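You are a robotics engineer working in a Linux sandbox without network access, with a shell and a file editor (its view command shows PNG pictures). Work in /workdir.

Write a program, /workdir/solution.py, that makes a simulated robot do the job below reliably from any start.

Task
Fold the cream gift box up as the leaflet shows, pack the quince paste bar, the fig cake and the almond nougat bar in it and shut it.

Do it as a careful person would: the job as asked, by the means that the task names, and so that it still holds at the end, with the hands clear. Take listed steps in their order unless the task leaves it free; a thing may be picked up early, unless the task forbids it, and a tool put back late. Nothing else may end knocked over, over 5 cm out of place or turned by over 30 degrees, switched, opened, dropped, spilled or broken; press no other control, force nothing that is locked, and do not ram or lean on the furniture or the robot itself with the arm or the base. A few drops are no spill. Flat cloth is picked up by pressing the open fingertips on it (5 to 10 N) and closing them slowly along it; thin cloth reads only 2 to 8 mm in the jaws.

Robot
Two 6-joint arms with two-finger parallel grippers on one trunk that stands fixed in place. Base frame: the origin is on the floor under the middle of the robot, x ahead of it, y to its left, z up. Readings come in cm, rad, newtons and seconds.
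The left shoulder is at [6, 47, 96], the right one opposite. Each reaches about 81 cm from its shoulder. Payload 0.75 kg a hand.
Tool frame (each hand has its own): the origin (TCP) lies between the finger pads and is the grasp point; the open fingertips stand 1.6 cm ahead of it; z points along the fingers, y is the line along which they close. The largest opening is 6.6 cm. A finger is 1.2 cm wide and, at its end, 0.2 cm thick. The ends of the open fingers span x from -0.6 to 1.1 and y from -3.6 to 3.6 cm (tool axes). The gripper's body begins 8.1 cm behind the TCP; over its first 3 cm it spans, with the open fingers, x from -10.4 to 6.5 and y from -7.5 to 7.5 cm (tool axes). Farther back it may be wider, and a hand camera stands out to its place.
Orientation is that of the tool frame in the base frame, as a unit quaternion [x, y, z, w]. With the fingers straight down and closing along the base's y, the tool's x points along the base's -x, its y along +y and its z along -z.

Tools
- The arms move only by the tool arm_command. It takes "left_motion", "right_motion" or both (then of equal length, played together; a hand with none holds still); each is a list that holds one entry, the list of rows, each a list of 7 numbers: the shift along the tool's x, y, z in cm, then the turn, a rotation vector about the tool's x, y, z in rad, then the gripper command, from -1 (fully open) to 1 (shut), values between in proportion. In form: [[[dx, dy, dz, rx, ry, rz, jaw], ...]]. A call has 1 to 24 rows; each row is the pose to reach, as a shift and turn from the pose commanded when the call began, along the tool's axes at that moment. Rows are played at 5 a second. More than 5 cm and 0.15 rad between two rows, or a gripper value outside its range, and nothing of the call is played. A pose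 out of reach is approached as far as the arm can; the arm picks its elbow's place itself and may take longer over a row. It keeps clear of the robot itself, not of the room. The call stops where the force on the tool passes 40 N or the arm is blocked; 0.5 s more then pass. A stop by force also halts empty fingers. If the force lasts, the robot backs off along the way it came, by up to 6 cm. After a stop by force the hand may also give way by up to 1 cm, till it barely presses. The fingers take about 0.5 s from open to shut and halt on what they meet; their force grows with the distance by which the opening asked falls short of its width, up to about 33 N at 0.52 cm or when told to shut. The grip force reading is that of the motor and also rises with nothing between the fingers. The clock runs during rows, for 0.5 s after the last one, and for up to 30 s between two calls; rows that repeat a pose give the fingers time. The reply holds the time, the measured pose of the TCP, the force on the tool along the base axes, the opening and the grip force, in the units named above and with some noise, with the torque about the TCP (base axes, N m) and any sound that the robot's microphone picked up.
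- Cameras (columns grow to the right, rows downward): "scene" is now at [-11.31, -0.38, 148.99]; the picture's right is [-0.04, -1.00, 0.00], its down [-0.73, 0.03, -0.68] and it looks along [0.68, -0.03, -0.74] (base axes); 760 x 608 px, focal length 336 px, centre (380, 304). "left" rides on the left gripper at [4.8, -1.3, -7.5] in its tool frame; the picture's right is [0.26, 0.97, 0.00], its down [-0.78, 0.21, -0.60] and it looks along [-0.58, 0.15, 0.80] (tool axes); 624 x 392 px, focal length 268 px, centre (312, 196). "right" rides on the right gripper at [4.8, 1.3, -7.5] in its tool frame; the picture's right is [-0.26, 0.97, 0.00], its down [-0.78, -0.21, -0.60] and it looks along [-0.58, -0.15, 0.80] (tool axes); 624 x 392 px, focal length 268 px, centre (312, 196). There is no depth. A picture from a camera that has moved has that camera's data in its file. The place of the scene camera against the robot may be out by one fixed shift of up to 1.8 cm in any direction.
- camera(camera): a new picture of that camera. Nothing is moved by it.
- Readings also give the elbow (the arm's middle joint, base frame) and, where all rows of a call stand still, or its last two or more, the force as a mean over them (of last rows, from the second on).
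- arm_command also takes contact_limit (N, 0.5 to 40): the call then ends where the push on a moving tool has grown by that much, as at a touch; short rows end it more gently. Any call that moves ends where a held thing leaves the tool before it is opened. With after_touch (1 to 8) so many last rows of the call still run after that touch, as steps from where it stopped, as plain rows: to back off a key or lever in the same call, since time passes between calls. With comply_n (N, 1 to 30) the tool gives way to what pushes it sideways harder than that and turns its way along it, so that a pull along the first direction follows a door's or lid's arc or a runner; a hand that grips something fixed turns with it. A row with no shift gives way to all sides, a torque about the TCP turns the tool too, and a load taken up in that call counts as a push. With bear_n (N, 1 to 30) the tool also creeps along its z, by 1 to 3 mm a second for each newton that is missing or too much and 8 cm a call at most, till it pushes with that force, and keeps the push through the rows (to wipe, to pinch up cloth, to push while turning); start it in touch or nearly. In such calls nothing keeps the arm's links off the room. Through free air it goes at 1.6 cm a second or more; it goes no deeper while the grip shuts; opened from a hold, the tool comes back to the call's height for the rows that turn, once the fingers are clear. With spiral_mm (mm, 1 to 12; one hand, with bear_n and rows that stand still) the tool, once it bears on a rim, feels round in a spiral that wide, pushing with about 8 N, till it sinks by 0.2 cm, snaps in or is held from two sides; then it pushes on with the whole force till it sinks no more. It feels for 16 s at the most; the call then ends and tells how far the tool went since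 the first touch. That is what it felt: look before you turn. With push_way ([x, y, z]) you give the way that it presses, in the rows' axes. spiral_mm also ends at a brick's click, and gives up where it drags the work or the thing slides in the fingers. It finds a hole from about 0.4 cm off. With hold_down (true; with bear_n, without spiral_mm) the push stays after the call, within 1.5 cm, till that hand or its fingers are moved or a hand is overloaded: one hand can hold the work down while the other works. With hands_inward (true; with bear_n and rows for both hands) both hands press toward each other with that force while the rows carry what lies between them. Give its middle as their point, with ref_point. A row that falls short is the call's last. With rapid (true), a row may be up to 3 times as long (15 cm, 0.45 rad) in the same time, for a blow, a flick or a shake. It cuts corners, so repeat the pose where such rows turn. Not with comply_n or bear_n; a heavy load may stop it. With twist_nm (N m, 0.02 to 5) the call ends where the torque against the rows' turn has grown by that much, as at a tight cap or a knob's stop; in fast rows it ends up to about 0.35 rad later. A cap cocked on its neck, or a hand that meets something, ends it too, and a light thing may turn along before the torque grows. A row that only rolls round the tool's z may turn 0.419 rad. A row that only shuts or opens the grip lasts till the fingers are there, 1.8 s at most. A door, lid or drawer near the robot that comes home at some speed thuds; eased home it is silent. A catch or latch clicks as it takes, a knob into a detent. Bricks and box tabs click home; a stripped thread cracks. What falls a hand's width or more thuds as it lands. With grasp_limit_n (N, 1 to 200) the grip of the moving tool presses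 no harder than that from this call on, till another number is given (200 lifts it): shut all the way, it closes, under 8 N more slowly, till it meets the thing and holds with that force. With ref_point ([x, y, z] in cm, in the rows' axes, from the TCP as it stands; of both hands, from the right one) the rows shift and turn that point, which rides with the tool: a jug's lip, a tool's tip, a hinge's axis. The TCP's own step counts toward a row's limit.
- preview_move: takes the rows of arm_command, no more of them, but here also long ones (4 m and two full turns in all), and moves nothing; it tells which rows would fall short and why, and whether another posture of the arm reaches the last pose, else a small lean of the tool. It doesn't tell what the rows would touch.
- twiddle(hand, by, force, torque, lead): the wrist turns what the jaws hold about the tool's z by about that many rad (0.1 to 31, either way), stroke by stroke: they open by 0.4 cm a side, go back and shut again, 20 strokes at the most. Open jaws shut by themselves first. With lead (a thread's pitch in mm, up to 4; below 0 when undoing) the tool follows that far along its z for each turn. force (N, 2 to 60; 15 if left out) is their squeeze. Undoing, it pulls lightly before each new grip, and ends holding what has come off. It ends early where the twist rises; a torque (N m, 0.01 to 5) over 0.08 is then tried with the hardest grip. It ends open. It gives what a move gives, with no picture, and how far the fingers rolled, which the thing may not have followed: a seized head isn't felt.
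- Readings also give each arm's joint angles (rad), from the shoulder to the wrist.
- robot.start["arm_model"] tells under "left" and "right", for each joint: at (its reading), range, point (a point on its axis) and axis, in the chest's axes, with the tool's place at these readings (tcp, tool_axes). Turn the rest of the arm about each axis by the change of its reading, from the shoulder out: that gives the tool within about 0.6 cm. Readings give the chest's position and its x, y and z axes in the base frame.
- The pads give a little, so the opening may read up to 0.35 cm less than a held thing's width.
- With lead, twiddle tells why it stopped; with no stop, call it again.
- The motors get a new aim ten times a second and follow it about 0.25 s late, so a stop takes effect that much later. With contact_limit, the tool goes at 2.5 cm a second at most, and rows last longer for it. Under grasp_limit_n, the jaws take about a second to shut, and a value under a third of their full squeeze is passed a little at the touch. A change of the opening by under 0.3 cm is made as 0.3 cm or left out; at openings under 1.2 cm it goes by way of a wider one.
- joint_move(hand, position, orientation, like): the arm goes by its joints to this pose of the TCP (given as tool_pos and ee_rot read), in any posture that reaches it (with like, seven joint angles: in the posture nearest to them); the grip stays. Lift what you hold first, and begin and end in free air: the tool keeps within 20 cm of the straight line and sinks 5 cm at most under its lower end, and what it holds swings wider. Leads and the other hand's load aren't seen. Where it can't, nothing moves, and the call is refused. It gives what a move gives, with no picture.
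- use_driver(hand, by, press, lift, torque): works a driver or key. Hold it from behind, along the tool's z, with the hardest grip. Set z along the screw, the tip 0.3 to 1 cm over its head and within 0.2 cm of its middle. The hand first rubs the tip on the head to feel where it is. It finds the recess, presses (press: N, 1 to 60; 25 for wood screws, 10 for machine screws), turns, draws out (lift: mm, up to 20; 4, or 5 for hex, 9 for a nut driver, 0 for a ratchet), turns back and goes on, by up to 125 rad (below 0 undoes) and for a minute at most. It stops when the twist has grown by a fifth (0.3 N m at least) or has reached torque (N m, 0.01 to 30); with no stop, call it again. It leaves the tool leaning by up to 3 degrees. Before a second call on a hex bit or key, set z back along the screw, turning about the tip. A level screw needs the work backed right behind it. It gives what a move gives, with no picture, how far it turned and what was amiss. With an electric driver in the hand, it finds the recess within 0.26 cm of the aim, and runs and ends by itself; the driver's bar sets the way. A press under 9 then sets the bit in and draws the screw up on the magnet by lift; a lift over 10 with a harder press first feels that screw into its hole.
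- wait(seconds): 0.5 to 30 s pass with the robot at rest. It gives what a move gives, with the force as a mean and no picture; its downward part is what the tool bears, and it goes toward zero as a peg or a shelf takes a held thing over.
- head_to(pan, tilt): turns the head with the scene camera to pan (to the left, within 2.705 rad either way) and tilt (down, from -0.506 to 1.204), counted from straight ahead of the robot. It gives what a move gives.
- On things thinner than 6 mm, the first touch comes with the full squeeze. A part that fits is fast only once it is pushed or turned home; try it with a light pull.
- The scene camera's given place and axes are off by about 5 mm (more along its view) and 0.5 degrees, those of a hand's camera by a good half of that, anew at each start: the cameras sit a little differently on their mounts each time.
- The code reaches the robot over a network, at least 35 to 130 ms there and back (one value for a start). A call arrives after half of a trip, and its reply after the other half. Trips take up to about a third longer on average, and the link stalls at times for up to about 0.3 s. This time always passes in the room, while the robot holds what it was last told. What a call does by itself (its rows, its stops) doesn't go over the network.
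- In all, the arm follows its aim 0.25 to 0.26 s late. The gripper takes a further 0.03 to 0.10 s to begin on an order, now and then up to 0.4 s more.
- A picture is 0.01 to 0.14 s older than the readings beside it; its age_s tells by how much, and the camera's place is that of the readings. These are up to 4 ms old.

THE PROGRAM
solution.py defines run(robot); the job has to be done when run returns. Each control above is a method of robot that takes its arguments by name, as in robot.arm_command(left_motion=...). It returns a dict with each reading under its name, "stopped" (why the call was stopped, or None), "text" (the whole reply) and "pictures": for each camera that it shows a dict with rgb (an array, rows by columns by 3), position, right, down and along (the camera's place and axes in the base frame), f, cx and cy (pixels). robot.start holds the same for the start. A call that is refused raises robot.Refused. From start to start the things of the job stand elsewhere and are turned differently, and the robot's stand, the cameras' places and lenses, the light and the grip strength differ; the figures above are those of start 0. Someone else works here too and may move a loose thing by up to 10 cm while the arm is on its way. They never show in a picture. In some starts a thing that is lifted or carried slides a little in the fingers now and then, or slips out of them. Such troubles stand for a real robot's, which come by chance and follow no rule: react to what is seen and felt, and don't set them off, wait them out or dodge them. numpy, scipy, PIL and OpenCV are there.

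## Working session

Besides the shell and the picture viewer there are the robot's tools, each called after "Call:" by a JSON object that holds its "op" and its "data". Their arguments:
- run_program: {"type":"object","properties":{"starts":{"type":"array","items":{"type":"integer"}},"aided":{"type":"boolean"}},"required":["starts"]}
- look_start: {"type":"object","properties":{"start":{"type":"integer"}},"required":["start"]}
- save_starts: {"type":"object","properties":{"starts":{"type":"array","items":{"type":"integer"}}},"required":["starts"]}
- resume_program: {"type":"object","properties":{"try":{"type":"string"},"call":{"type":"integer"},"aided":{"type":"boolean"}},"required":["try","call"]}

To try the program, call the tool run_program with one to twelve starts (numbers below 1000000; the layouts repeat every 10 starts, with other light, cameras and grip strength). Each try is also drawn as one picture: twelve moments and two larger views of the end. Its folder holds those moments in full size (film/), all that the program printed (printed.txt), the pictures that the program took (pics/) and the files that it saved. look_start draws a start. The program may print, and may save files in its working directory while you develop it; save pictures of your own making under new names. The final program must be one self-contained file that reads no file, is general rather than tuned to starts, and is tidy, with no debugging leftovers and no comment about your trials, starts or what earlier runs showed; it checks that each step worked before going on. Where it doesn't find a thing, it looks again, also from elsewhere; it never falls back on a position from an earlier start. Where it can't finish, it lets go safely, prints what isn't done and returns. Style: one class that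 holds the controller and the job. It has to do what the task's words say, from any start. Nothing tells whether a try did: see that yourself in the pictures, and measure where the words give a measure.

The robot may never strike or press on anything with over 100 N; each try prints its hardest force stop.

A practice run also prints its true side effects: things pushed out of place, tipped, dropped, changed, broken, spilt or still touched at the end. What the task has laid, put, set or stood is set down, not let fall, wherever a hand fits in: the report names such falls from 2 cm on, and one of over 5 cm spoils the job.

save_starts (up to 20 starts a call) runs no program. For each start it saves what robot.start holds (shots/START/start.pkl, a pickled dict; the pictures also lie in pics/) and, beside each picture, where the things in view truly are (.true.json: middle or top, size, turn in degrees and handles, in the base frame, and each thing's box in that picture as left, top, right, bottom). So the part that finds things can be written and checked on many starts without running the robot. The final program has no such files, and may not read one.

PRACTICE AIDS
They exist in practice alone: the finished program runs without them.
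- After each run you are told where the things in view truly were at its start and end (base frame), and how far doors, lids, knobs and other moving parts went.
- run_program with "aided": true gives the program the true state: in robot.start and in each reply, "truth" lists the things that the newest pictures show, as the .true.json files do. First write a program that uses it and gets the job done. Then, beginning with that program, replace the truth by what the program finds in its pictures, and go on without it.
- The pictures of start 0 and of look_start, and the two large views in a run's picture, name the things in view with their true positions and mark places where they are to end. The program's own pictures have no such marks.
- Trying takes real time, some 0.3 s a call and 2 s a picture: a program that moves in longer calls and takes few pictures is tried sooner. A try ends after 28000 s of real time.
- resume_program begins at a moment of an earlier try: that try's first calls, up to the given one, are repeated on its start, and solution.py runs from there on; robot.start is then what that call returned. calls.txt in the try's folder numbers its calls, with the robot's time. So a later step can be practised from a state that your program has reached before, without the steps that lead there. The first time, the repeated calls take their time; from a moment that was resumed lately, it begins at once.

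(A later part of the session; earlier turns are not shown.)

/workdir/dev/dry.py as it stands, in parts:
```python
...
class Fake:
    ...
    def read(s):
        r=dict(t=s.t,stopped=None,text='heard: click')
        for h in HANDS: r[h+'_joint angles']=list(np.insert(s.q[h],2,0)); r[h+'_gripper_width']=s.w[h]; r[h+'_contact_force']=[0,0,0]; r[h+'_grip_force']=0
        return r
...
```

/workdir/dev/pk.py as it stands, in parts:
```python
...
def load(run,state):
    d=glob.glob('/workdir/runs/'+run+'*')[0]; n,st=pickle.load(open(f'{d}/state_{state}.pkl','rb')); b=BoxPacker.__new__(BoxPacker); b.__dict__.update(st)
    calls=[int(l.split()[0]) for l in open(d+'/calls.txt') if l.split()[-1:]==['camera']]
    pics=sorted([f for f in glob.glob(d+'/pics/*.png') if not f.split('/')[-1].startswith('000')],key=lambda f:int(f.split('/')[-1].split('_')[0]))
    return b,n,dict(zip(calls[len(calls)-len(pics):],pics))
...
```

```bash
cd /workdir && for d in runs/07[3-8]_* runs/081_start1[459]; do echo == $d; awk '/MARK raising_left_side$/{f=1} /MARK latching_left/{if(f){print; exit}} f' $d/log.txt | grep -E "held|level|let go|pressed|  top |squeezed|click|40 N|MARK lat|INSPECT" | cut -c1-175; done
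```

```text
== runs/073_start9
== runs/074_start0
#301 467s    held front:91 back:67 box [37.4, -0.4, 74.1] -90.0 F [1 2 0] [ 4 -5 11]
#309 480s    level [-11.33  -0.91   4.27] Louter:92 Ltop:13 Linner:1 front:91 back:~65 box [37.6, -0.5, 74.1] -91.0 F [-12  -6  18] [ 2  0 11]
#312 483s    let go front:71 back:67 Louter:55 Ltop:1 box [37.8, -5.3, 74.1] -86.0 F [-2 -2  3] [ 0  0 -5]
#320 493s    pressed front:71 back:67 Rfe:69 Rbe:73 box [37.8, -5.4, 74.1] -86.0 F [-1 -1  1] [ 1 -1  4]
#322 497s    top [-10.49  -2.26   1.94] Louter:49 Ltop:1 Linner:1 front:70 back:67 box [37.8, -5.4, 74.1] -86.0 F [-15  -8  31] [ 2 -4  4]
#329 506s    squeezed 0.00 Louter:34 Ltop:57 Linner:19 front:70 back:67 box [37.3, -8.9, 74.1] -83.0 F [ 6  4 -2] [ 1 -2  2]
#363 554s    INSPECT at [ 36.6 -10.9] err [ 0.2  -0.06] 0.9 front:59/67 back:65/65 Louter:35/? Linner:65/8
#363 554s MARK latching_left_side_failed
== runs/074_start1
#285 449s    held front:91 back:67 box [36.9, -0.1, 74.1] -90.0 F [0 2 0] [ 0 -2 11]
#293 462s    level [-10.46  -1.46   4.45] Louter:91 Ltop:55 Linner:11 front:91 back:~65 box [36.9, -0.1, 74.1] -90.0 F [-5 -3 14] [ 3 -1 14]
#296 466s    let go front:80 back:68 Louter:91 Ltop:55 box [36.9, -0.3, 74.1] -90.0 F [-2 -3 12] [-2  2 -5]
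#304 477s    pressed front:~81 back:~84 Rfe:80 Rbe:77 box [36.9, -0.3, 74.1] -90.0 F [0 0 7] [ 6 -6 21]
#306 480s    top [-9.78 -1.48  2.78] Louter:90 Ltop:100 Linner:22 front:~83 back:~85 box [36.9, -0.3, 74.1] -90.0 F [-1 -3 26] [ 4 -6 19]
#313 490s    squeezed 0.92 Louter:90 Ltop:69 Linner:111 front:~83 back:~87 box [37.4, 0.1, 74.2] -91.0 F [ 4  3 -1] [ 2 -3 15]
   #318 TEXT ['heard: click, click']
#329 510s    INSPECT at [37.6  0.3] err [0.15 0.05] 1.0 front:91/? Rfe:88/62 back:91/? Louter:89/90
#329 510s MARK latching_left_side
== runs/074_start2
#290 435s    held front:91 back:70 box [36.3, 0.4, 74.1] -89.0 F [ 1  3 -1] [ 0  0 10]
#298 448s    level [-10.18  -1.76   4.32] Louter:90 Ltop:59 Linner:10 front:92 back:~67 box [36.3, 0.4, 74.1] -89.0 F [ 0 -1 10] [ 0  0 12]
#301 452s    let go front:82 back:70 Louter:90 Ltop:60 box [36.4, 0.3, 74.1] -89.0 F [-1 -2  9] [ 0  0 -6]
#309 463s    pressed front:~78 back:~87 Rfe:80 Rbe:73 box [36.4, 0.3, 74.1] -89.0 F [1 0 8] [ 5 -5 22]
#311 466s    top [-9.52 -1.8   2.62] Louter:89 Ltop:98 Linner:35 front:~83 back:~88 box [36.4, 0.3, 74.1] -89.0 F [ 2  0 22] [ 5 -6 20]
#318 476s    squeezed 0.90 Louter:90 Ltop:69 Linner:111 front:~80 back:~86 box [36.5, 0.7, 74.2] -90.0 F [ 6  2 -1] [ 1 -3 18]
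   #329 TEXT ['heard: click, click']
#340 505s    INSPECT at [36.9  0.5] err [ 0.4  -0.66] 0.1 front:92/? back:91/? Rbe:79/60 Louter:89/90
#340 505s MARK latching_left_side
== runs/074_start3
#286 412s    held front:91 back:66 box [36.7, 0.0, 74.1] -89.0 F [ 0  1 -1] [-1  0 12]
#294 425s    level [-11.    -1.15   4.31] Louter:91 Ltop:10 Linner:1 front:91 back:~63 box [36.9, -0.4, 74.1] -91.0 F [-12  -8  17] [ 4 -2 10]
#297 428s    let go front:71 back:66 Louter:52 Ltop:1 box [38.1, -5.2, 74.1] -85.0 F [-3 -3  4] [ 0  0 -6]
#305 439s    pressed front:70 back:66 Rfe:72 Rbe:79 box [38.1, -5.3, 74.1] -85.0 F [-1 -2  1] [ 2 -3  3]
#307 443s    top [-10.43  -2.45   1.93] Louter:49 Ltop:1 Linner:1 front:70 back:66 box [38.0, -5.4, 74.1] -85.0 F [-15 -12  31] [ 2 -5  3]
#314 452s    squeezed 0.00 Louter:35 Ltop:54 Linner:15 front:69 back:66 box [37.6, -8.5, 74.1] -82.0 F [ 7  3 -2] [ 0 -3  3]
#348 499s    INSPECT at [36.8 -9.8] err [ 0.79 -0.34] -0.7 front:65/67 back:68/66 Rbe:80/70 Louter:29/? Linner:65/6
#348 499s MARK latching_left_side_failed
== runs/074_start6
#262 391s    held front:91 back:68 box [36.9, -0.1, 74.1] -90.0 F [1 2 0] [ 5 -4 12]
#270 404s    level [-11.3   -1.32   4.2 ] Louter:92 Ltop:12 Linner:1 front:91 back:~65 box [37.0, -0.3, 74.1] -91.0 F [-11  -9  19] [ 2  0 13]
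#273 407s    let go front:71 back:68 Louter:55 Ltop:1 box [38.1, -4.7, 74.1] -85.0 F [-2 -3  3] [ 0  0 -5]
#281 418s    pressed front:70 back:69 Rfe:62 Rbe:75 box [38.1, -4.9, 74.1] -85.0 F [-1 -2  2] [ 0 -2  4]
#283 422s    top [-10.74  -2.49   1.88] Louter:49 Ltop:1 Linner:1 front:70 back:69 box [38.0, -5.1, 74.1] -84.0 F [-15  -8  31] [ 3 -4  4]
#290 431s    squeezed 0.00 Louter:34 Ltop:56 Linner:15 front:70 back:69 box [37.9, -8.4, 74.1] -82.0 F [ 7  3 -1] [ 1 -2  1]
#324 480s    INSPECT at [ 36.6 -10.1] err [ 0.45 -0.1 ] 0.6 front:67/67 back:65/66 Rbe:78/68 Louter:24/? Linner:65/6
#324 480s MARK latching_left_side_failed
== runs/074_start7
#262 393s    held front:91 back:67 box [37.6, 0.3, 74.1] -89.0 F [ 3  2 -1] [-3  2 13]
#270 406s    level [-10.32  -1.59   4.37] Louter:90 Ltop:56 Linner:12 front:91 back:~66 box [37.6, 0.2, 74.1] -89.0 F [ 0  0 12] [-1  0 10]
#273 409s    let go front:81 back:68 Louter:90 Ltop:56 box [37.5, 0.0, 74.1] -89.0 F [ 0 -1 10] [-1  0 -6]
#281 420s    pressed front:~84 back:~82 Rfe:77 Rbe:76 box [37.5, 0.0, 74.1] -89.0 F [ 0 -1  6] [ 6 -8 20]
#283 424s    top [-9.76 -1.55  2.98] Louter:91 Ltop:99 Linner:21 front:~84 back:~86 box [37.5, 0.0, 74.1] -89.0 F [-4 -3 27] [ 4 -6 19]
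#290 434s    squeezed 0.90 Louter:90 Ltop:69 Linner:111 front:~81 back:~86 box [37.7, 0.5, 74.1] -89.0 F [5 4 0] [ 1 -4 15]
   #295 TEXT ['heard: click, click']
#306 454s    INSPECT at [37.3  0.2] err [-0.38 -0.4 ] -0.2 front:93/? Rfe:82/60 back:91/? Rbe:80/70 Louter:88/90
#306 454s MARK latching_left_side
== runs/075_start10
== runs/075_start11
#313 478s    INSPECT at [37.2  0.2] err [0.13 0.06] 0.1 front:73/? back:61/? Lfe:86/79 Router:42/40
#321 488s    held front:91 back:64 box [36.8, -0.2, 74.1] -90.0 F [ 1  1 -3] [ 2 -2 13]
#333 502s    level [-9.86 -1.38  4.72] 0.21 Louter:90 Ltop:52 Linner:14 front:92 back:~62 box [36.8, -0.2, 74.1] -90.0 F [ 0 -1 10] [ 1 -2 13]
#336 505s    let go front:81 back:64 Louter:90 Ltop:52 box [36.8, -0.2, 74.1] -90.0 F [-1 -1 11] [-1  0 -5]
#344 516s    pressed front:~81 back:~81 Rfe:76 Rbe:75 box [36.9, -0.2, 74.1] -89.0 F [0 1 6] [ 5 -7 18]
#346 519s    top [-9.81 -1.51  2.46] Louter:88 Ltop:92 Linner:43 front:~81 back:~85 box [36.9, -0.2, 74.1] -89.0 F [ 0  0 21] [ 5 -7 15]
#353 528s    squeezed 0.91 Louter:90 Ltop:69 Linner:111 front:~81 back:~85 box [37.1, -0.1, 74.2] -89.0 F [ 6  3 -4] [ 3 -4 13]
   #358 TEXT ['heard: click, click']
#369 548s    INSPECT at [37.4  0.2] err [0.07 0.05] 0.7 front:92/? Rfe:77/42 back:91/? Louter:89/90 Router:42/3
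#369 548s MARK latching_left_side
== runs/075_start12
#342 506s    INSPECT at [37.2 -0. ] err [ 0.28 -0.73] -0.2 front:73/? back:62/? Lfe:88/79 Router:41/40
#350 516s    held front:91 back:65 box [36.3, 0.5, 74.1] -89.0 F [ 0  1 -3] [-1  1 11]
#362 531s    level [-9.99 -1.35  4.59] 0.28 Louter:90 Ltop:53 Linner:14 front:91 back:~62 box [36.5, 0.4, 74.1] -90.0 F [ 0 -1 11] [0 0 9]
#365 535s    let go front:80 back:~62 Louter:89 Ltop:53 box [36.4, 0.2, 74.1] -90.0 F [ 1  0 12] [ 0  0 -6]
#373 545s    pressed front:~76 back:~79 Rfe:79 Rbe:73 box [36.5, 0.3, 74.1] -90.0 F [1 0 6] [ 7 -8 20]
#375 549s    top [-9.66 -1.48  2.63] Louter:88 Ltop:98 Linner:42 front:~86 back:~82 box [36.5, 0.3, 74.1] -89.0 F [ 2  0 23] [ 4 -6 19]
#382 558s    squeezed 0.88 Louter:90 Ltop:71 Linner:109 front:~84 back:~87 box [36.9, 0.6, 74.2] -90.0 F [ 8  4 -3] [ 3 -2 15]
   #386 TEXT ['heard: click, click']
#397 574s    INSPECT at [37.4  0.1] err [ 0.46 -0.64] -0.5 front:89/? Rfe:81/61 back:90/? Rbe:79/67 Louter:88/90 Router:41/4
#397 574s MARK latching_left_side
== runs/075_start13
#330 481s    INSPECT at [37.  -0.1] err [ 0.52 -0.35] -0.5 front:72/? Rfe:89/79 back:64/? Router:41/40
#338 491s    held front:91 back:65 box [36.5, 0.0, 74.1] -89.0 F [ 1  1 -3] [-2  0 13]
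#350 506s    level [-9.73 -1.66  4.61] 0.47 Louter:90 Ltop:52 Linner:16 front:91 back:~62 box [36.6, 0.0, 74.1] -90.0 F [ 0 -1 12] [ 0  0 14]
#353 509s    let go front:80 back:~62 Louter:89 Ltop:52 box [36.5, -0.1, 74.1] -90.0 F [ 0 -1 12] [-1  1 -5]
#361 520s    pressed front:~74 back:67 Rfe:79 Rbe:69 box [36.5, -0.1, 74.1] -90.0 F [ 0  0 11] [ 5 -4 22]
#363 524s    top [-9.23 -1.6   3.54] Louter:94 Ltop:31 Linner:81 front:~71 back:~66 box [36.5, -0.1, 74.1] -90.0 F [ 0 -2 31] [ 7 -9 22]
#370 532s    squeezed 3.36 Louter:89 Ltop:23 Linner:110 front:~69 back:~70 box [36.6, 0.0, 74.1] -90.0 F [ 3 -1 15] [ 6 -5 17]
#377 542s    INSPECT at [36.1  1. ] err [ 0.49 -0.44] -0.8 front:71/? Rfe:89/61 back:71/? Lbe:89/77 Lfe:89/79 Louter:53/53 Router:41/27 Ltop:15/29 Linner:76/61
#377 542s MARK latching_left_side_failed
== runs/075_start14
#328 506s    INSPECT at [36.9  0.4] err [ 0.32 -0.25] -0.8 front:74/? back:64/? Router:40/40
#336 516s    held front:90 back:65 box [36.7, 0.0, 74.1] -88.0 F [ 1  0 -3] [-1  0  9]
#348 532s    level [-9.83 -1.54  4.65] 0.32 Louter:90 Ltop:53 Linner:14 front:91 back:~63 box [36.7, 0.0, 74.1] -88.0 F [ 1 -1 11] [ 2 -2 11]
#351 535s    let go front:79 back:~63 Louter:88 Ltop:53 box [36.6, -0.1, 74.1] -89.0 F [ 0 -1 11] [ 0  0 -5]
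#359 545s    pressed front:~75 back:~78 Rfe:79 Rbe:74 box [36.7, -0.1, 74.1] -88.0 F [0 0 5] [ 8 -6 21]
#361 549s    top [-9.69 -1.61  2.73] Louter:88 Ltop:92 Linner:47 front:~81 back:~84 box [36.8, 0.0, 74.1] -87.0 F [ 3  0 22] [ 4 -6 18]
#368 558s    squeezed 0.90 Louter:90 Ltop:69 Linner:111 front:~82 back:~87 box [37.0, 0.5, 74.2] -88.0 F [ 7  3 -2] [ 3 -4 15]
   #373 TEXT ['heard: click, click']
#384 578s    INSPECT at [37.5  0.4] err [ 0.37 -0.32] -1.4 front:93/? Rfe:75/61 back:89/? Rbe:81/65 Louter:88/90 Router:40/4
#384 578s MARK latching_left_side
== runs/075_start15
#331 516s    INSPECT at [36.9 -0. ] err [-0.15  0.08] 0.3 front:73/? back:63/? Router:41/40
#339 526s    held front:90 back:65 box [37.1, -0.3, 74.1] -89.0 F [ 1  1 -2] [ 3 -3 11]
#351 540s    level [-9.88 -1.37  4.75] 0.18 Louter:90 Ltop:53 Linner:14 front:91 back:~63 box [37.1, -0.3, 74.1] -89.0 F [ 0 -1 10] [ 0  0 14]
#354 544s    let go front:81 back:~64 Louter:90 Ltop:53 box [37.1, -0.3, 74.1] -89.0 F [ 0 -2 11] [-1  0 -5]
#362 554s    pressed front:~80 back:~83 Rfe:78 Rbe:74 box [37.2, -0.2, 74.1] -89.0 F [0 0 6] [ 5 -6 20]
#364 558s    top [-9.56 -1.52  2.61] Louter:88 Ltop:93 Linner:43 front:~80 back:~85 box [37.2, -0.2, 74.1] -89.0 F [ 0  0 21] [ 7 -8 19]
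#371 567s    squeezed 0.93 Louter:90 Ltop:70 Linner:110 front:~81 back:~87 box [37.5, 0.2, 74.2] -89.0 F [ 2  1 -4] [ 3 -5 14]
   #376 TEXT ['heard: click, click']
#387 588s    INSPECT at [37.4  0.5] err [-0.2  0.2] -0.2 front:93/? Rfe:85/49 back:90/? Rbe:80/67 Louter:90/90 Router:41/3
#387 588s MARK latching_left_side
== runs/076_start10
#322 515s    held front:90 back:65 box [37.8, -0.3, 74.1] -90.0 F [ 1  2 -1] [ 0  0 13]
#334 530s    level [-9.85 -1.36  4.72] 0.22 Louter:90 Ltop:51 Linner:20 front:91 back:~62 box [37.8, -0.3, 74.1] -90.0 F [ 0  0 12] [ 0 -1 11]
#337 534s    let go front:81 back:65 Louter:90 Ltop:50 box [37.8, -0.3, 74.1] -90.0 F [ 0  0 11] [ 0  0 -5]
#347 546s    pressed front:~82 back:~78 Rfe:82 Rbe:89 box [37.8, -0.3, 74.1] -90.0 F [0 0 6] [ 5 -4 20]
#349 550s    top [-9.56 -1.51  2.68] Louter:88 Ltop:98 Linner:39 front:91 back:~83 box [37.9, -0.3, 74.1] -90.0 F [ 1  0 22] [ 5 -5 18]
#356 559s    squeezed 0.90 Louter:90 Ltop:70 Linner:110 front:92 back:87 box [38.0, -0.1, 74.2] -90.0 F [ 2  1 -4] [ 2 -2 15]
   #361 TEXT ['heard: click, click']
#372 580s    INSPECT at [37.9  0. ] err [0.15 0.01] 0.6 front:93/? back:88/? Rbe:81/72 Louter:88/90
#372 580s MARK latching_left_side
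== runs/076_start13
#294 436s    held front:91 back:65 box [36.5, 0.2, 74.1] -89.0 F [1 1 0] [ 1 -1  9]
#306 452s    level [-9.95 -1.2   4.68] 0.27 Louter:90 Ltop:53 Linner:14 front:92 back:~63 box [36.9, 0.0, 74.1] -91.0 F [ 0 -2 14] [-1  0 11]
#309 455s    let go front:81 back:65 Louter:90 Ltop:53 box [36.9, -0.1, 74.1] -91.0 F [ 0 -2 14] [ 0  0 -5]
#319 467s    pressed front:81 back:~80 Rfe:78 Rbe:94 box [36.9, -0.1, 74.1] -91.0 F [0 1 6] [ 1 -3 17]
   #320 TEXT ['stopped in row 8 (left hand): the force on the tool passed its limit at 40 N (the readings are from after the stop); the commanded pose is now the measured one'
#321 469s    top [-9.87 -1.23  3.56] Louter:86 Ltop:82 Linner:9 front:82 back:~88 box [36.9, 0.0, 74.1] -91.0 F [3 1 2] [ 1 -3  1]
#328 478s    squeezed 0.90 Louter:90 Ltop:68 Linner:112 front:84 back:~82 box [37.2, 0.4, 74.2] -89.0 F [ 8  5 -3] [ 0 -2  1]
   #338 TEXT ['heard: click, click']
#349 505s    INSPECT at [37.4  0.3] err [ 0.5 -0.4] 0.3 front:91/? Rfe:88/60 back:85/? Louter:88/90
#349 505s MARK latching_left_side
== runs/076_start16
#296 428s    held front:90 back:65 box [37.0, 0.0, 74.1] -90.0 F [1 0 0] [-2  2 12]
#308 442s    level [-10.08  -1.26   4.61] 0.29 Louter:90 Ltop:53 Linner:13 front:91 back:~62 box [37.1, -0.1, 74.1] -91.0 F [ 0 -3 13] [-1  1 13]
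#311 446s    let go front:81 back:65 Louter:90 Ltop:53 box [37.1, -0.1, 74.1] -90.0 F [ 0 -3 13] [ 1  0 -5]
#321 457s    pressed front:~80 back:~79 Rfe:82 Rbe:94 box [37.1, -0.1, 74.1] -90.0 F [0 0 6] [ 4 -8 23]
#323 461s    top [-9.78 -1.28  2.75] Louter:88 Ltop:99 Linner:32 front:~86 back:~86 box [37.3, -0.1, 74.1] -90.0 F [ 0  0 26] [ 3 -5 19]
#330 470s    squeezed 0.90 Louter:90 Ltop:69 Linner:111 front:92 back:~86 box [37.7, 0.3, 74.2] -91.0 F [ 6  3 -2] [ 3 -3 17]
   #335 TEXT ['heard: click, click']
#346 490s    INSPECT at [37.7  0.4] err [ 0.16 -0.12] -0.2 front:90/? Rfe:77/62 back:89/? Louter:89/90
#346 490s MARK latching_left_side
== runs/076_start17
#284 434s    held front:90 back:66 box [37.4, 0.1, 74.1] -89.0 F [ 2  3 -1] [ 5 -2 14]
#296 450s    level [-9.93 -1.51  4.54] 0.35 Louter:90 Ltop:54 Linner:12 front:92 back:~64 box [37.6, 0.0, 74.1] -90.0 F [ 0 -1 10] [ 2 -1 16]
#299 453s    let go front:82 back:66 Louter:90 Ltop:54 box [37.6, -0.1, 74.1] -90.0 F [ 0 -2 12] [ 0  0 -5]
#309 466s    pressed front:~84 back:~83 Rfe:94 Rbe:95 box [37.6, -0.1, 74.1] -90.0 F [0 0 8] [ 5 -7 22]
#311 470s    top [-9.72 -1.51  2.71] Louter:88 Ltop:99 Linner:26 front:~87 back:~85 box [37.6, 0.0, 74.1] -90.0 F [ 1  0 24] [ 8 -9 22]
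#318 479s    squeezed 0.96 Louter:90 Ltop:69 Linner:111 front:~80 back:~87 box [37.6, 0.5, 74.2] -90.0 F [ 1  0 -1] [ 1 -2 18]
   #323 TEXT ['heard: click, click']
#334 501s    INSPECT at [37.   0.1] err [-0.51 -0.52] 0.1 front:91/? Rfe:87/62 back:90/? Rbe:77/69 Louter:88/90
#334 501s MARK latching_left_side
== runs/076_start18
#293 465s    held front:91 back:65 box [36.7, -0.6, 74.1] -90.0 F [ 2  3 -1] [ 0 -1  8]
#305 481s    level [-9.7  -1.54  4.74] 0.38 Louter:90 Ltop:53 Linner:17 front:91 back:~64 box [36.9, -0.6, 74.1] -91.0 F [ 0 -1 12] [-2  1  9]
#308 485s    let go front:80 back:65 Louter:89 Ltop:52 box [36.9, -0.7, 74.1] -91.0 F [ 0 -2 13] [-1  0 -5]
#318 497s    pressed front:~78 back:84 Rfe:80 Rbe:93 box [36.9, -0.7, 74.1] -91.0 F [0 0 6] [ 5 -6 20]
#320 501s    top [-9.56 -1.66  2.75] Louter:88 Ltop:98 Linner:42 front:~83 back:~85 box [36.9, -0.5, 74.1] -90.0 F [ 0 -1 24] [ 5 -7 19]
   #325 TEXT ['stopped in row 2 (left hand): the held thing left the tool; the commanded pose is now the measured one']
#327 511s    squeezed 0.90 Louter:90 Ltop:69 Linner:111 front:83 back:~82 box [37.1, -0.3, 74.2] -89.0 F [ 7  3 -3] [1 0 1]
   #332 TEXT ['heard: click, click']
#343 533s    INSPECT at [37.1  0.3] err [0.35 0.25] 0.3 front:92/? Rfe:82/61 back:87/? Louter:87/90
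#343 533s MARK latching_left_side
== runs/076_start19
#292 432s    held front:91 back:64 box [37.4, -0.5, 74.1] -90.0 F [ 1  1 -2] [0 0 9]
#304 446s    level [-9.65 -1.45  4.64] 0.44 Louter:90 Ltop:52 Linner:15 front:91 back:~61 box [37.5, -0.6, 74.1] -91.0 F [ 1 -1 11] [-1  0 10]
#307 449s    let go front:80 back:64 Louter:89 Ltop:51 box [37.5, -0.7, 74.1] -91.0 F [ 0 -2 11] [ 0  0 -5]
#317 461s    pressed front:~73 back:~77 Rfe:77 Rbe:90 box [37.5, -0.6, 74.1] -91.0 F [0 0 6] [ 2 -4 18]
#319 465s    top [-9.46 -1.41  3.09] Louter:90 Ltop:64 Linner:58 front:~77 back:~84 box [37.6, -0.6, 74.1] -90.0 F [ 0  0 27] [ 5 -7 15]
#326 474s    squeezed 0.90 Louter:90 Ltop:61 Linner:119 front:82 back:~88 box [37.9, -0.1, 74.2] -90.0 F [ 7  2 -3] [ 2 -5 12]
#360 522s    INSPECT at [37.8  0.9] err [-0.14  0.19] 0.8 front:81/? Rfe:75/59 back:90/? Louter:89/89 Ltop:15/64 Linner:120/67
#360 522s MARK latching_left_side_failed
== runs/077_start19
== runs/078_start19
== runs/081_start14
#387 647s    held front:91 back:84 box [36.5, 0.3, 74.1] -89.0 F [1 2 0] [ 3 -2  8]
#399 662s    level [-10.19  -1.52   4.19] 0.70 Louter:85 Ltop:76 Linner:10 front:92 back:~79 box [36.6, 0.2, 74.1] -90.0 F [1 1 5] [-2  1 10]
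#402 665s    let go front:84 back:84 Louter:82 Ltop:88 box [36.8, 0.2, 74.1] -89.0 F [0 0 6] [ 0  0 -6]
#413 679s    pressed [8.14 0.06 4.36] [ 8.02 -0.    4.4 ] 2.12 front:~86 back:~87 Rfe:82 Rbe:84 Ltop:66 box [36.8, 0.3, 74.1] -89.0 F [ 1  2 -5] [ 6 -7 25]
   #414 TEXT ['stopped in row 9 (left hand): the force on the tool passed its limit at 40 N (the readings are from after the stop); the commanded pose is now the measured one'
#416 685s    top [-9.93 -1.38  3.04] Louter:81 Ltop:77 Linner:43 front:~87 back:~86 box [36.8, 0.3, 74.1] -89.0 F [ 0  0 16] [ 3 -6 24]
#423 694s    squeezed 0.87 Louter:90 Ltop:66 Linner:113 front:~79 back:~87 box [37.1, 0.2, 74.3] -90.0 tilt 1 F [ 9  4 -3] [ 3 -4 23]
#457 743s    INSPECT at [37.5  0.5] err [ 0.55 -0.46] -1.1 front:91/? Rfe:73/60 back:88/? Lwing:18/6 Louter:89/90 Ltop:15/75 Linner:122/104
#457 743s MARK latching_left_side_failed
== runs/081_start15
#323 557s    held front:91 back:83 box [37.5, -0.4, 74.1] -89.0 F [2 2 0] [0 0 9]
#335 572s    level [-10.06  -1.58   4.17] 0.71 Louter:84 Ltop:80 Linner:10 front:91 back:83 box [37.7, -0.5, 74.1] -90.0 F [0 0 6] [ 0  0 13]
#338 576s    let go front:83 back:83 Louter:81 Ltop:87 box [37.6, -0.7, 74.1] -90.0 F [ 0 -1  5] [ 0  1 -5]
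#349 589s    pressed [8.19 0.08 4.3 ] [ 8.02 -0.    4.4 ] 2.36 front:92 back:~84 Rfe:80 Rbe:84 Ltop:63 box [37.6, -0.7, 74.1] -90.0 F [ 2  3 -6] [ 6 -6 25]
   #350 TEXT ['stopped in row 9 (left hand): the force on the tool passed its limit at 40 N (the readings are from after the stop); the commanded pose is now the measured one'
#352 595s    top [-9.7  -1.4   3.38] Louter:79 Ltop:87 Linner:23 front:~82 back:~88 box [37.7, -0.7, 74.1] -90.0 F [-2  0 20] [ 4 -6 23]
#359 604s    squeezed 0.90 Louter:90 Ltop:61 Linner:118 front:~83 back:~87 box [37.7, -0.3, 74.2] -90.0 F [ 2  0 -2] [ 3 -5 22]
#393 653s    INSPECT at [37.4  0.2] err [-0.17  0.07] -0.5 front:82/? Rfe:73/60 back:90/? Lwing:18/10 Lfe:89/81 Louter:50/52 Ltop:15/52 Linner:107/66
#393 653s MARK latching_left_side_failed
== runs/081_start19
#294 472s    held front:91 back:83 box [37.2, -0.6, 74.1] -90.0 F [ 2  2 -1] [ 3 -2 10]
#306 487s    level [-9.88 -1.55  4.18] 0.71 Louter:84 Ltop:79 Linner:10 front:92 back:~80 box [37.3, -0.6, 74.1] -91.0 F [0 0 6] [0 0 9]
#309 490s    let go front:84 back:83 Louter:81 Ltop:88 box [37.4, -0.7, 74.1] -90.0 F [0 0 5] [ 0  0 -6]
#320 503s    pressed [ 8.15 -0.09  4.06] [ 8.02 -0.    4.4 ] 2.15 front:~87 back:~86 Rfe:84 Rbe:86 Ltop:66 box [37.4, -0.7, 74.1] -90.0 F [ 2  4 -5] [ 4 -6 22]
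   #321 TEXT ['stopped in row 9 (left hand): the force on the tool passed its limit at 40 N (the readings are from after the stop); the commanded pose is now the measured one'
#323 509s    top [-9.7  -1.18  3.72] Louter:79 Ltop:82 Linner:20 front:~81 back:~86 box [37.4, -0.7, 74.1] -90.0 F [-8 -7 29] [ 3 -6 22]
   #326 TEXT ['stopped in row 4 (left hand): the force on the tool passed its limit at 40 N (the readings are from after the stop); the commanded pose is now the measured one'
   #329 TEXT ['stopped in row 9 (left hand): the force on the tool passed its limit at 40 N (the readings are from after the stop); the commanded pose is now the measured one'
#333 520s    squeezed 0.00 Louter:75 Ltop:86 Linner:14 front:~81 back:~86 box [37.9, -1.2, 74.1] -92.0 F [3 0 3] [ 3 -2 12]
#340 530s    INSPECT at [37.5 -2.1] err [-0.14 -0.05] 0.2 front:81/? Rfe:69/60 back:88/? Lwing:18/6 Lfe:89/80 Rbe:81/64 Louter:51/51 Ltop:15/53 Linner:51/8
#340 530s MARK latching_left_side_failed
```

```bash
cd /workdir && cat > /tmp/ie.py <<'EOF'
import pickle,glob,sys,re
for d in sorted(glob.glob('/workdir/runs/076_*')+glob.glob('/workdir/runs/081_*')):
    log=open(d+'/log.txt').read()
    m=re.search(r'#(\d+) \S+ MARK folding_back_wall\n',log)
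    fs=sorted(glob.glob(d+'/insp_*.pkl'),key=lambda f:int(f.split('_')[-1][:-4]))
    f=[f for f in fs if int(f.split('_')[-1][:-4])<=int(m.group(1))][-1]
    T=pickle.load(open(f,'rb'))[3]
    print(d[-11:],{k:round(v['now']) for k,v in T.items() if 'now' in v and ('ear' in k or k in('front','back','lid'))})
EOF
python3 /tmp/ie.py
```

```text
076_start10 {'right front ear': 4, 'left front ear': -1, 'left back ear': -4}
076_start13 {'left back ear': -3, 'right front ear': 5, 'left front ear': -1}
076_start16 {'right front ear': 1, 'left front ear': -1, 'left back ear': -3}
076_start17 {'left front ear': -1, 'right front ear': 4, 'left back ear': -3}
076_start18 {'left back ear': -5, 'left front ear': -1, 'right front ear': 5}
076_start19 {'left back ear': -3, 'right front ear': 4, 'left front ear': -1}
081_start10 {'right front ear': -1, 'left back ear': -37, 'left front ear': -2}
081_start11 {'right front ear': 0, 'left front ear': -1, 'left back ear': -28}
081_start12 {'left back ear': -32, 'left front ear': -1, 'right front ear': 0}
081_start13 {'left front ear': -1, 'right front ear': 0, 'left back ear': -27}
081_start14 {'left front ear': -1, 'left back ear': -32, 'right front ear': 2}
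081_start15 {'left front ear': -1, 'left back ear': -32, 'right front ear': 0}
081_start17 {'right front ear': 1, 'left front ear': -1, 'left back ear': -32}
081_start19 {'left front ear': -1, 'right front ear': 0, 'left back ear': -30}
```

```bash
cd /workdir && cat dev/z.py; ls runs/081_start17/pics | head -80 | tr '\n' ' '; sed -n 183,200p runs/081_start17/calls.txt | cut -c1-150
```

```text
# zoom of pictures by call number: z.py run call... 
import sys,cv2,glob,numpy as np
d=glob.glob('/workdir/runs/'+sys.argv[1]+'*')[0]; ims=[]
calls=[int(l.split()[0]) for l in open(d+'/calls.txt') if l.split()[-1:]==['camera']]
pics=sorted([f for f in glob.glob(d+'/pics/*.png') if not f.split('/')[-1].startswith('000')],key=lambda f:int(f.split('/')[-1].split('_')[0]))
calls=calls[len(calls)-len(pics):]
for n in sys.argv[2:]:
    k=int(np.argmin([abs(c-int(n)) for c in calls])); f=pics[k]; im=cv2.imread(f)
    im=cv2.resize(im[175:345,245:515],(540,340),interpolation=cv2.INTER_CUBIC) if 'scene' in f else cv2.resize(im,(540,340),interpolation=cv2.INTER_AREA)
    cv2.putText(im,f'#{calls[k]} '+f.split('/')[-1],(3,14),0,0.5,(0,0,255)); ims.append(im)
while len(ims)%3 and len(ims)>3: ims.append(ims[0]*0)
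cv2.imwrite('/workdir/v/b.png',np.vstack([np.hstack(ims[i:i+3]) for i in range(0,len(ims),3)]))
000_left.json 000_left.png 000_right.json 000_right.png 000_scene.json 000_scene.png 003_scene.json 003_scene.png 005_left.json 005_left.png 006_right.json 006_right.png 009_left.json 009_left.png 010_right.json 010_right.png 012_left.json 012_left.png 013_right.json 013_right.png 016_scene.json 016_scene.png 017_scene.json 017_scene.png 018_scene.json 018_scene.png 023_left.json 023_left.png 034_scene.json 034_scene.png 036_scene.json 036_scene.png 040_left.json 040_left.png 052_scene.json 052_scene.png 054_scene.json 054_scene.png 058_right.json 058_right.png 070_scene.json 070_scene.png 072_scene.json 072_scene.png 073_scene.json 073_scene.png 083_scene.json 083_scene.png 084_scene.json 084_scene.png 086_left.json 086_left.png 087_right.json 087_right.png 089_left.json 089_left.png 091_right.json 091_right.png 093_left.json 093_left.png 094_right.json 094_right.png 097_left.json 097_left.png 098_right.json 098_right.png 100_scene.json 100_scene.png 105_scene.json 105_scene.png 109_right.json 109_right.png 116_right.json 116_right.png 124_right.json 124_right.png 126_right.json 126_right.png 128_right.json 128_right.png 183 283.4 s arm_command
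184 285.2 s arm_command
185 286.0 s arm_command
186 289.7 s arm_command
187 291.7 s arm_command
188 297.2 s arm_command
189 299.8 s arm_command
190 299.9 s camera
191 320.5 s wait
192 324.1 s arm_command
193 324.3 s camera
194 324.4 s camera
195 324.6 s camera
196 326.8 s arm_command
197 328.0 s arm_command
198 331.3 s arm_command
199 332.3 s arm_command
200 332.4 s camera
```

```bash
cd /workdir && python3 dev/z.py 081_start17 190 193 194 195 200 201
```

```text
(no output)
```

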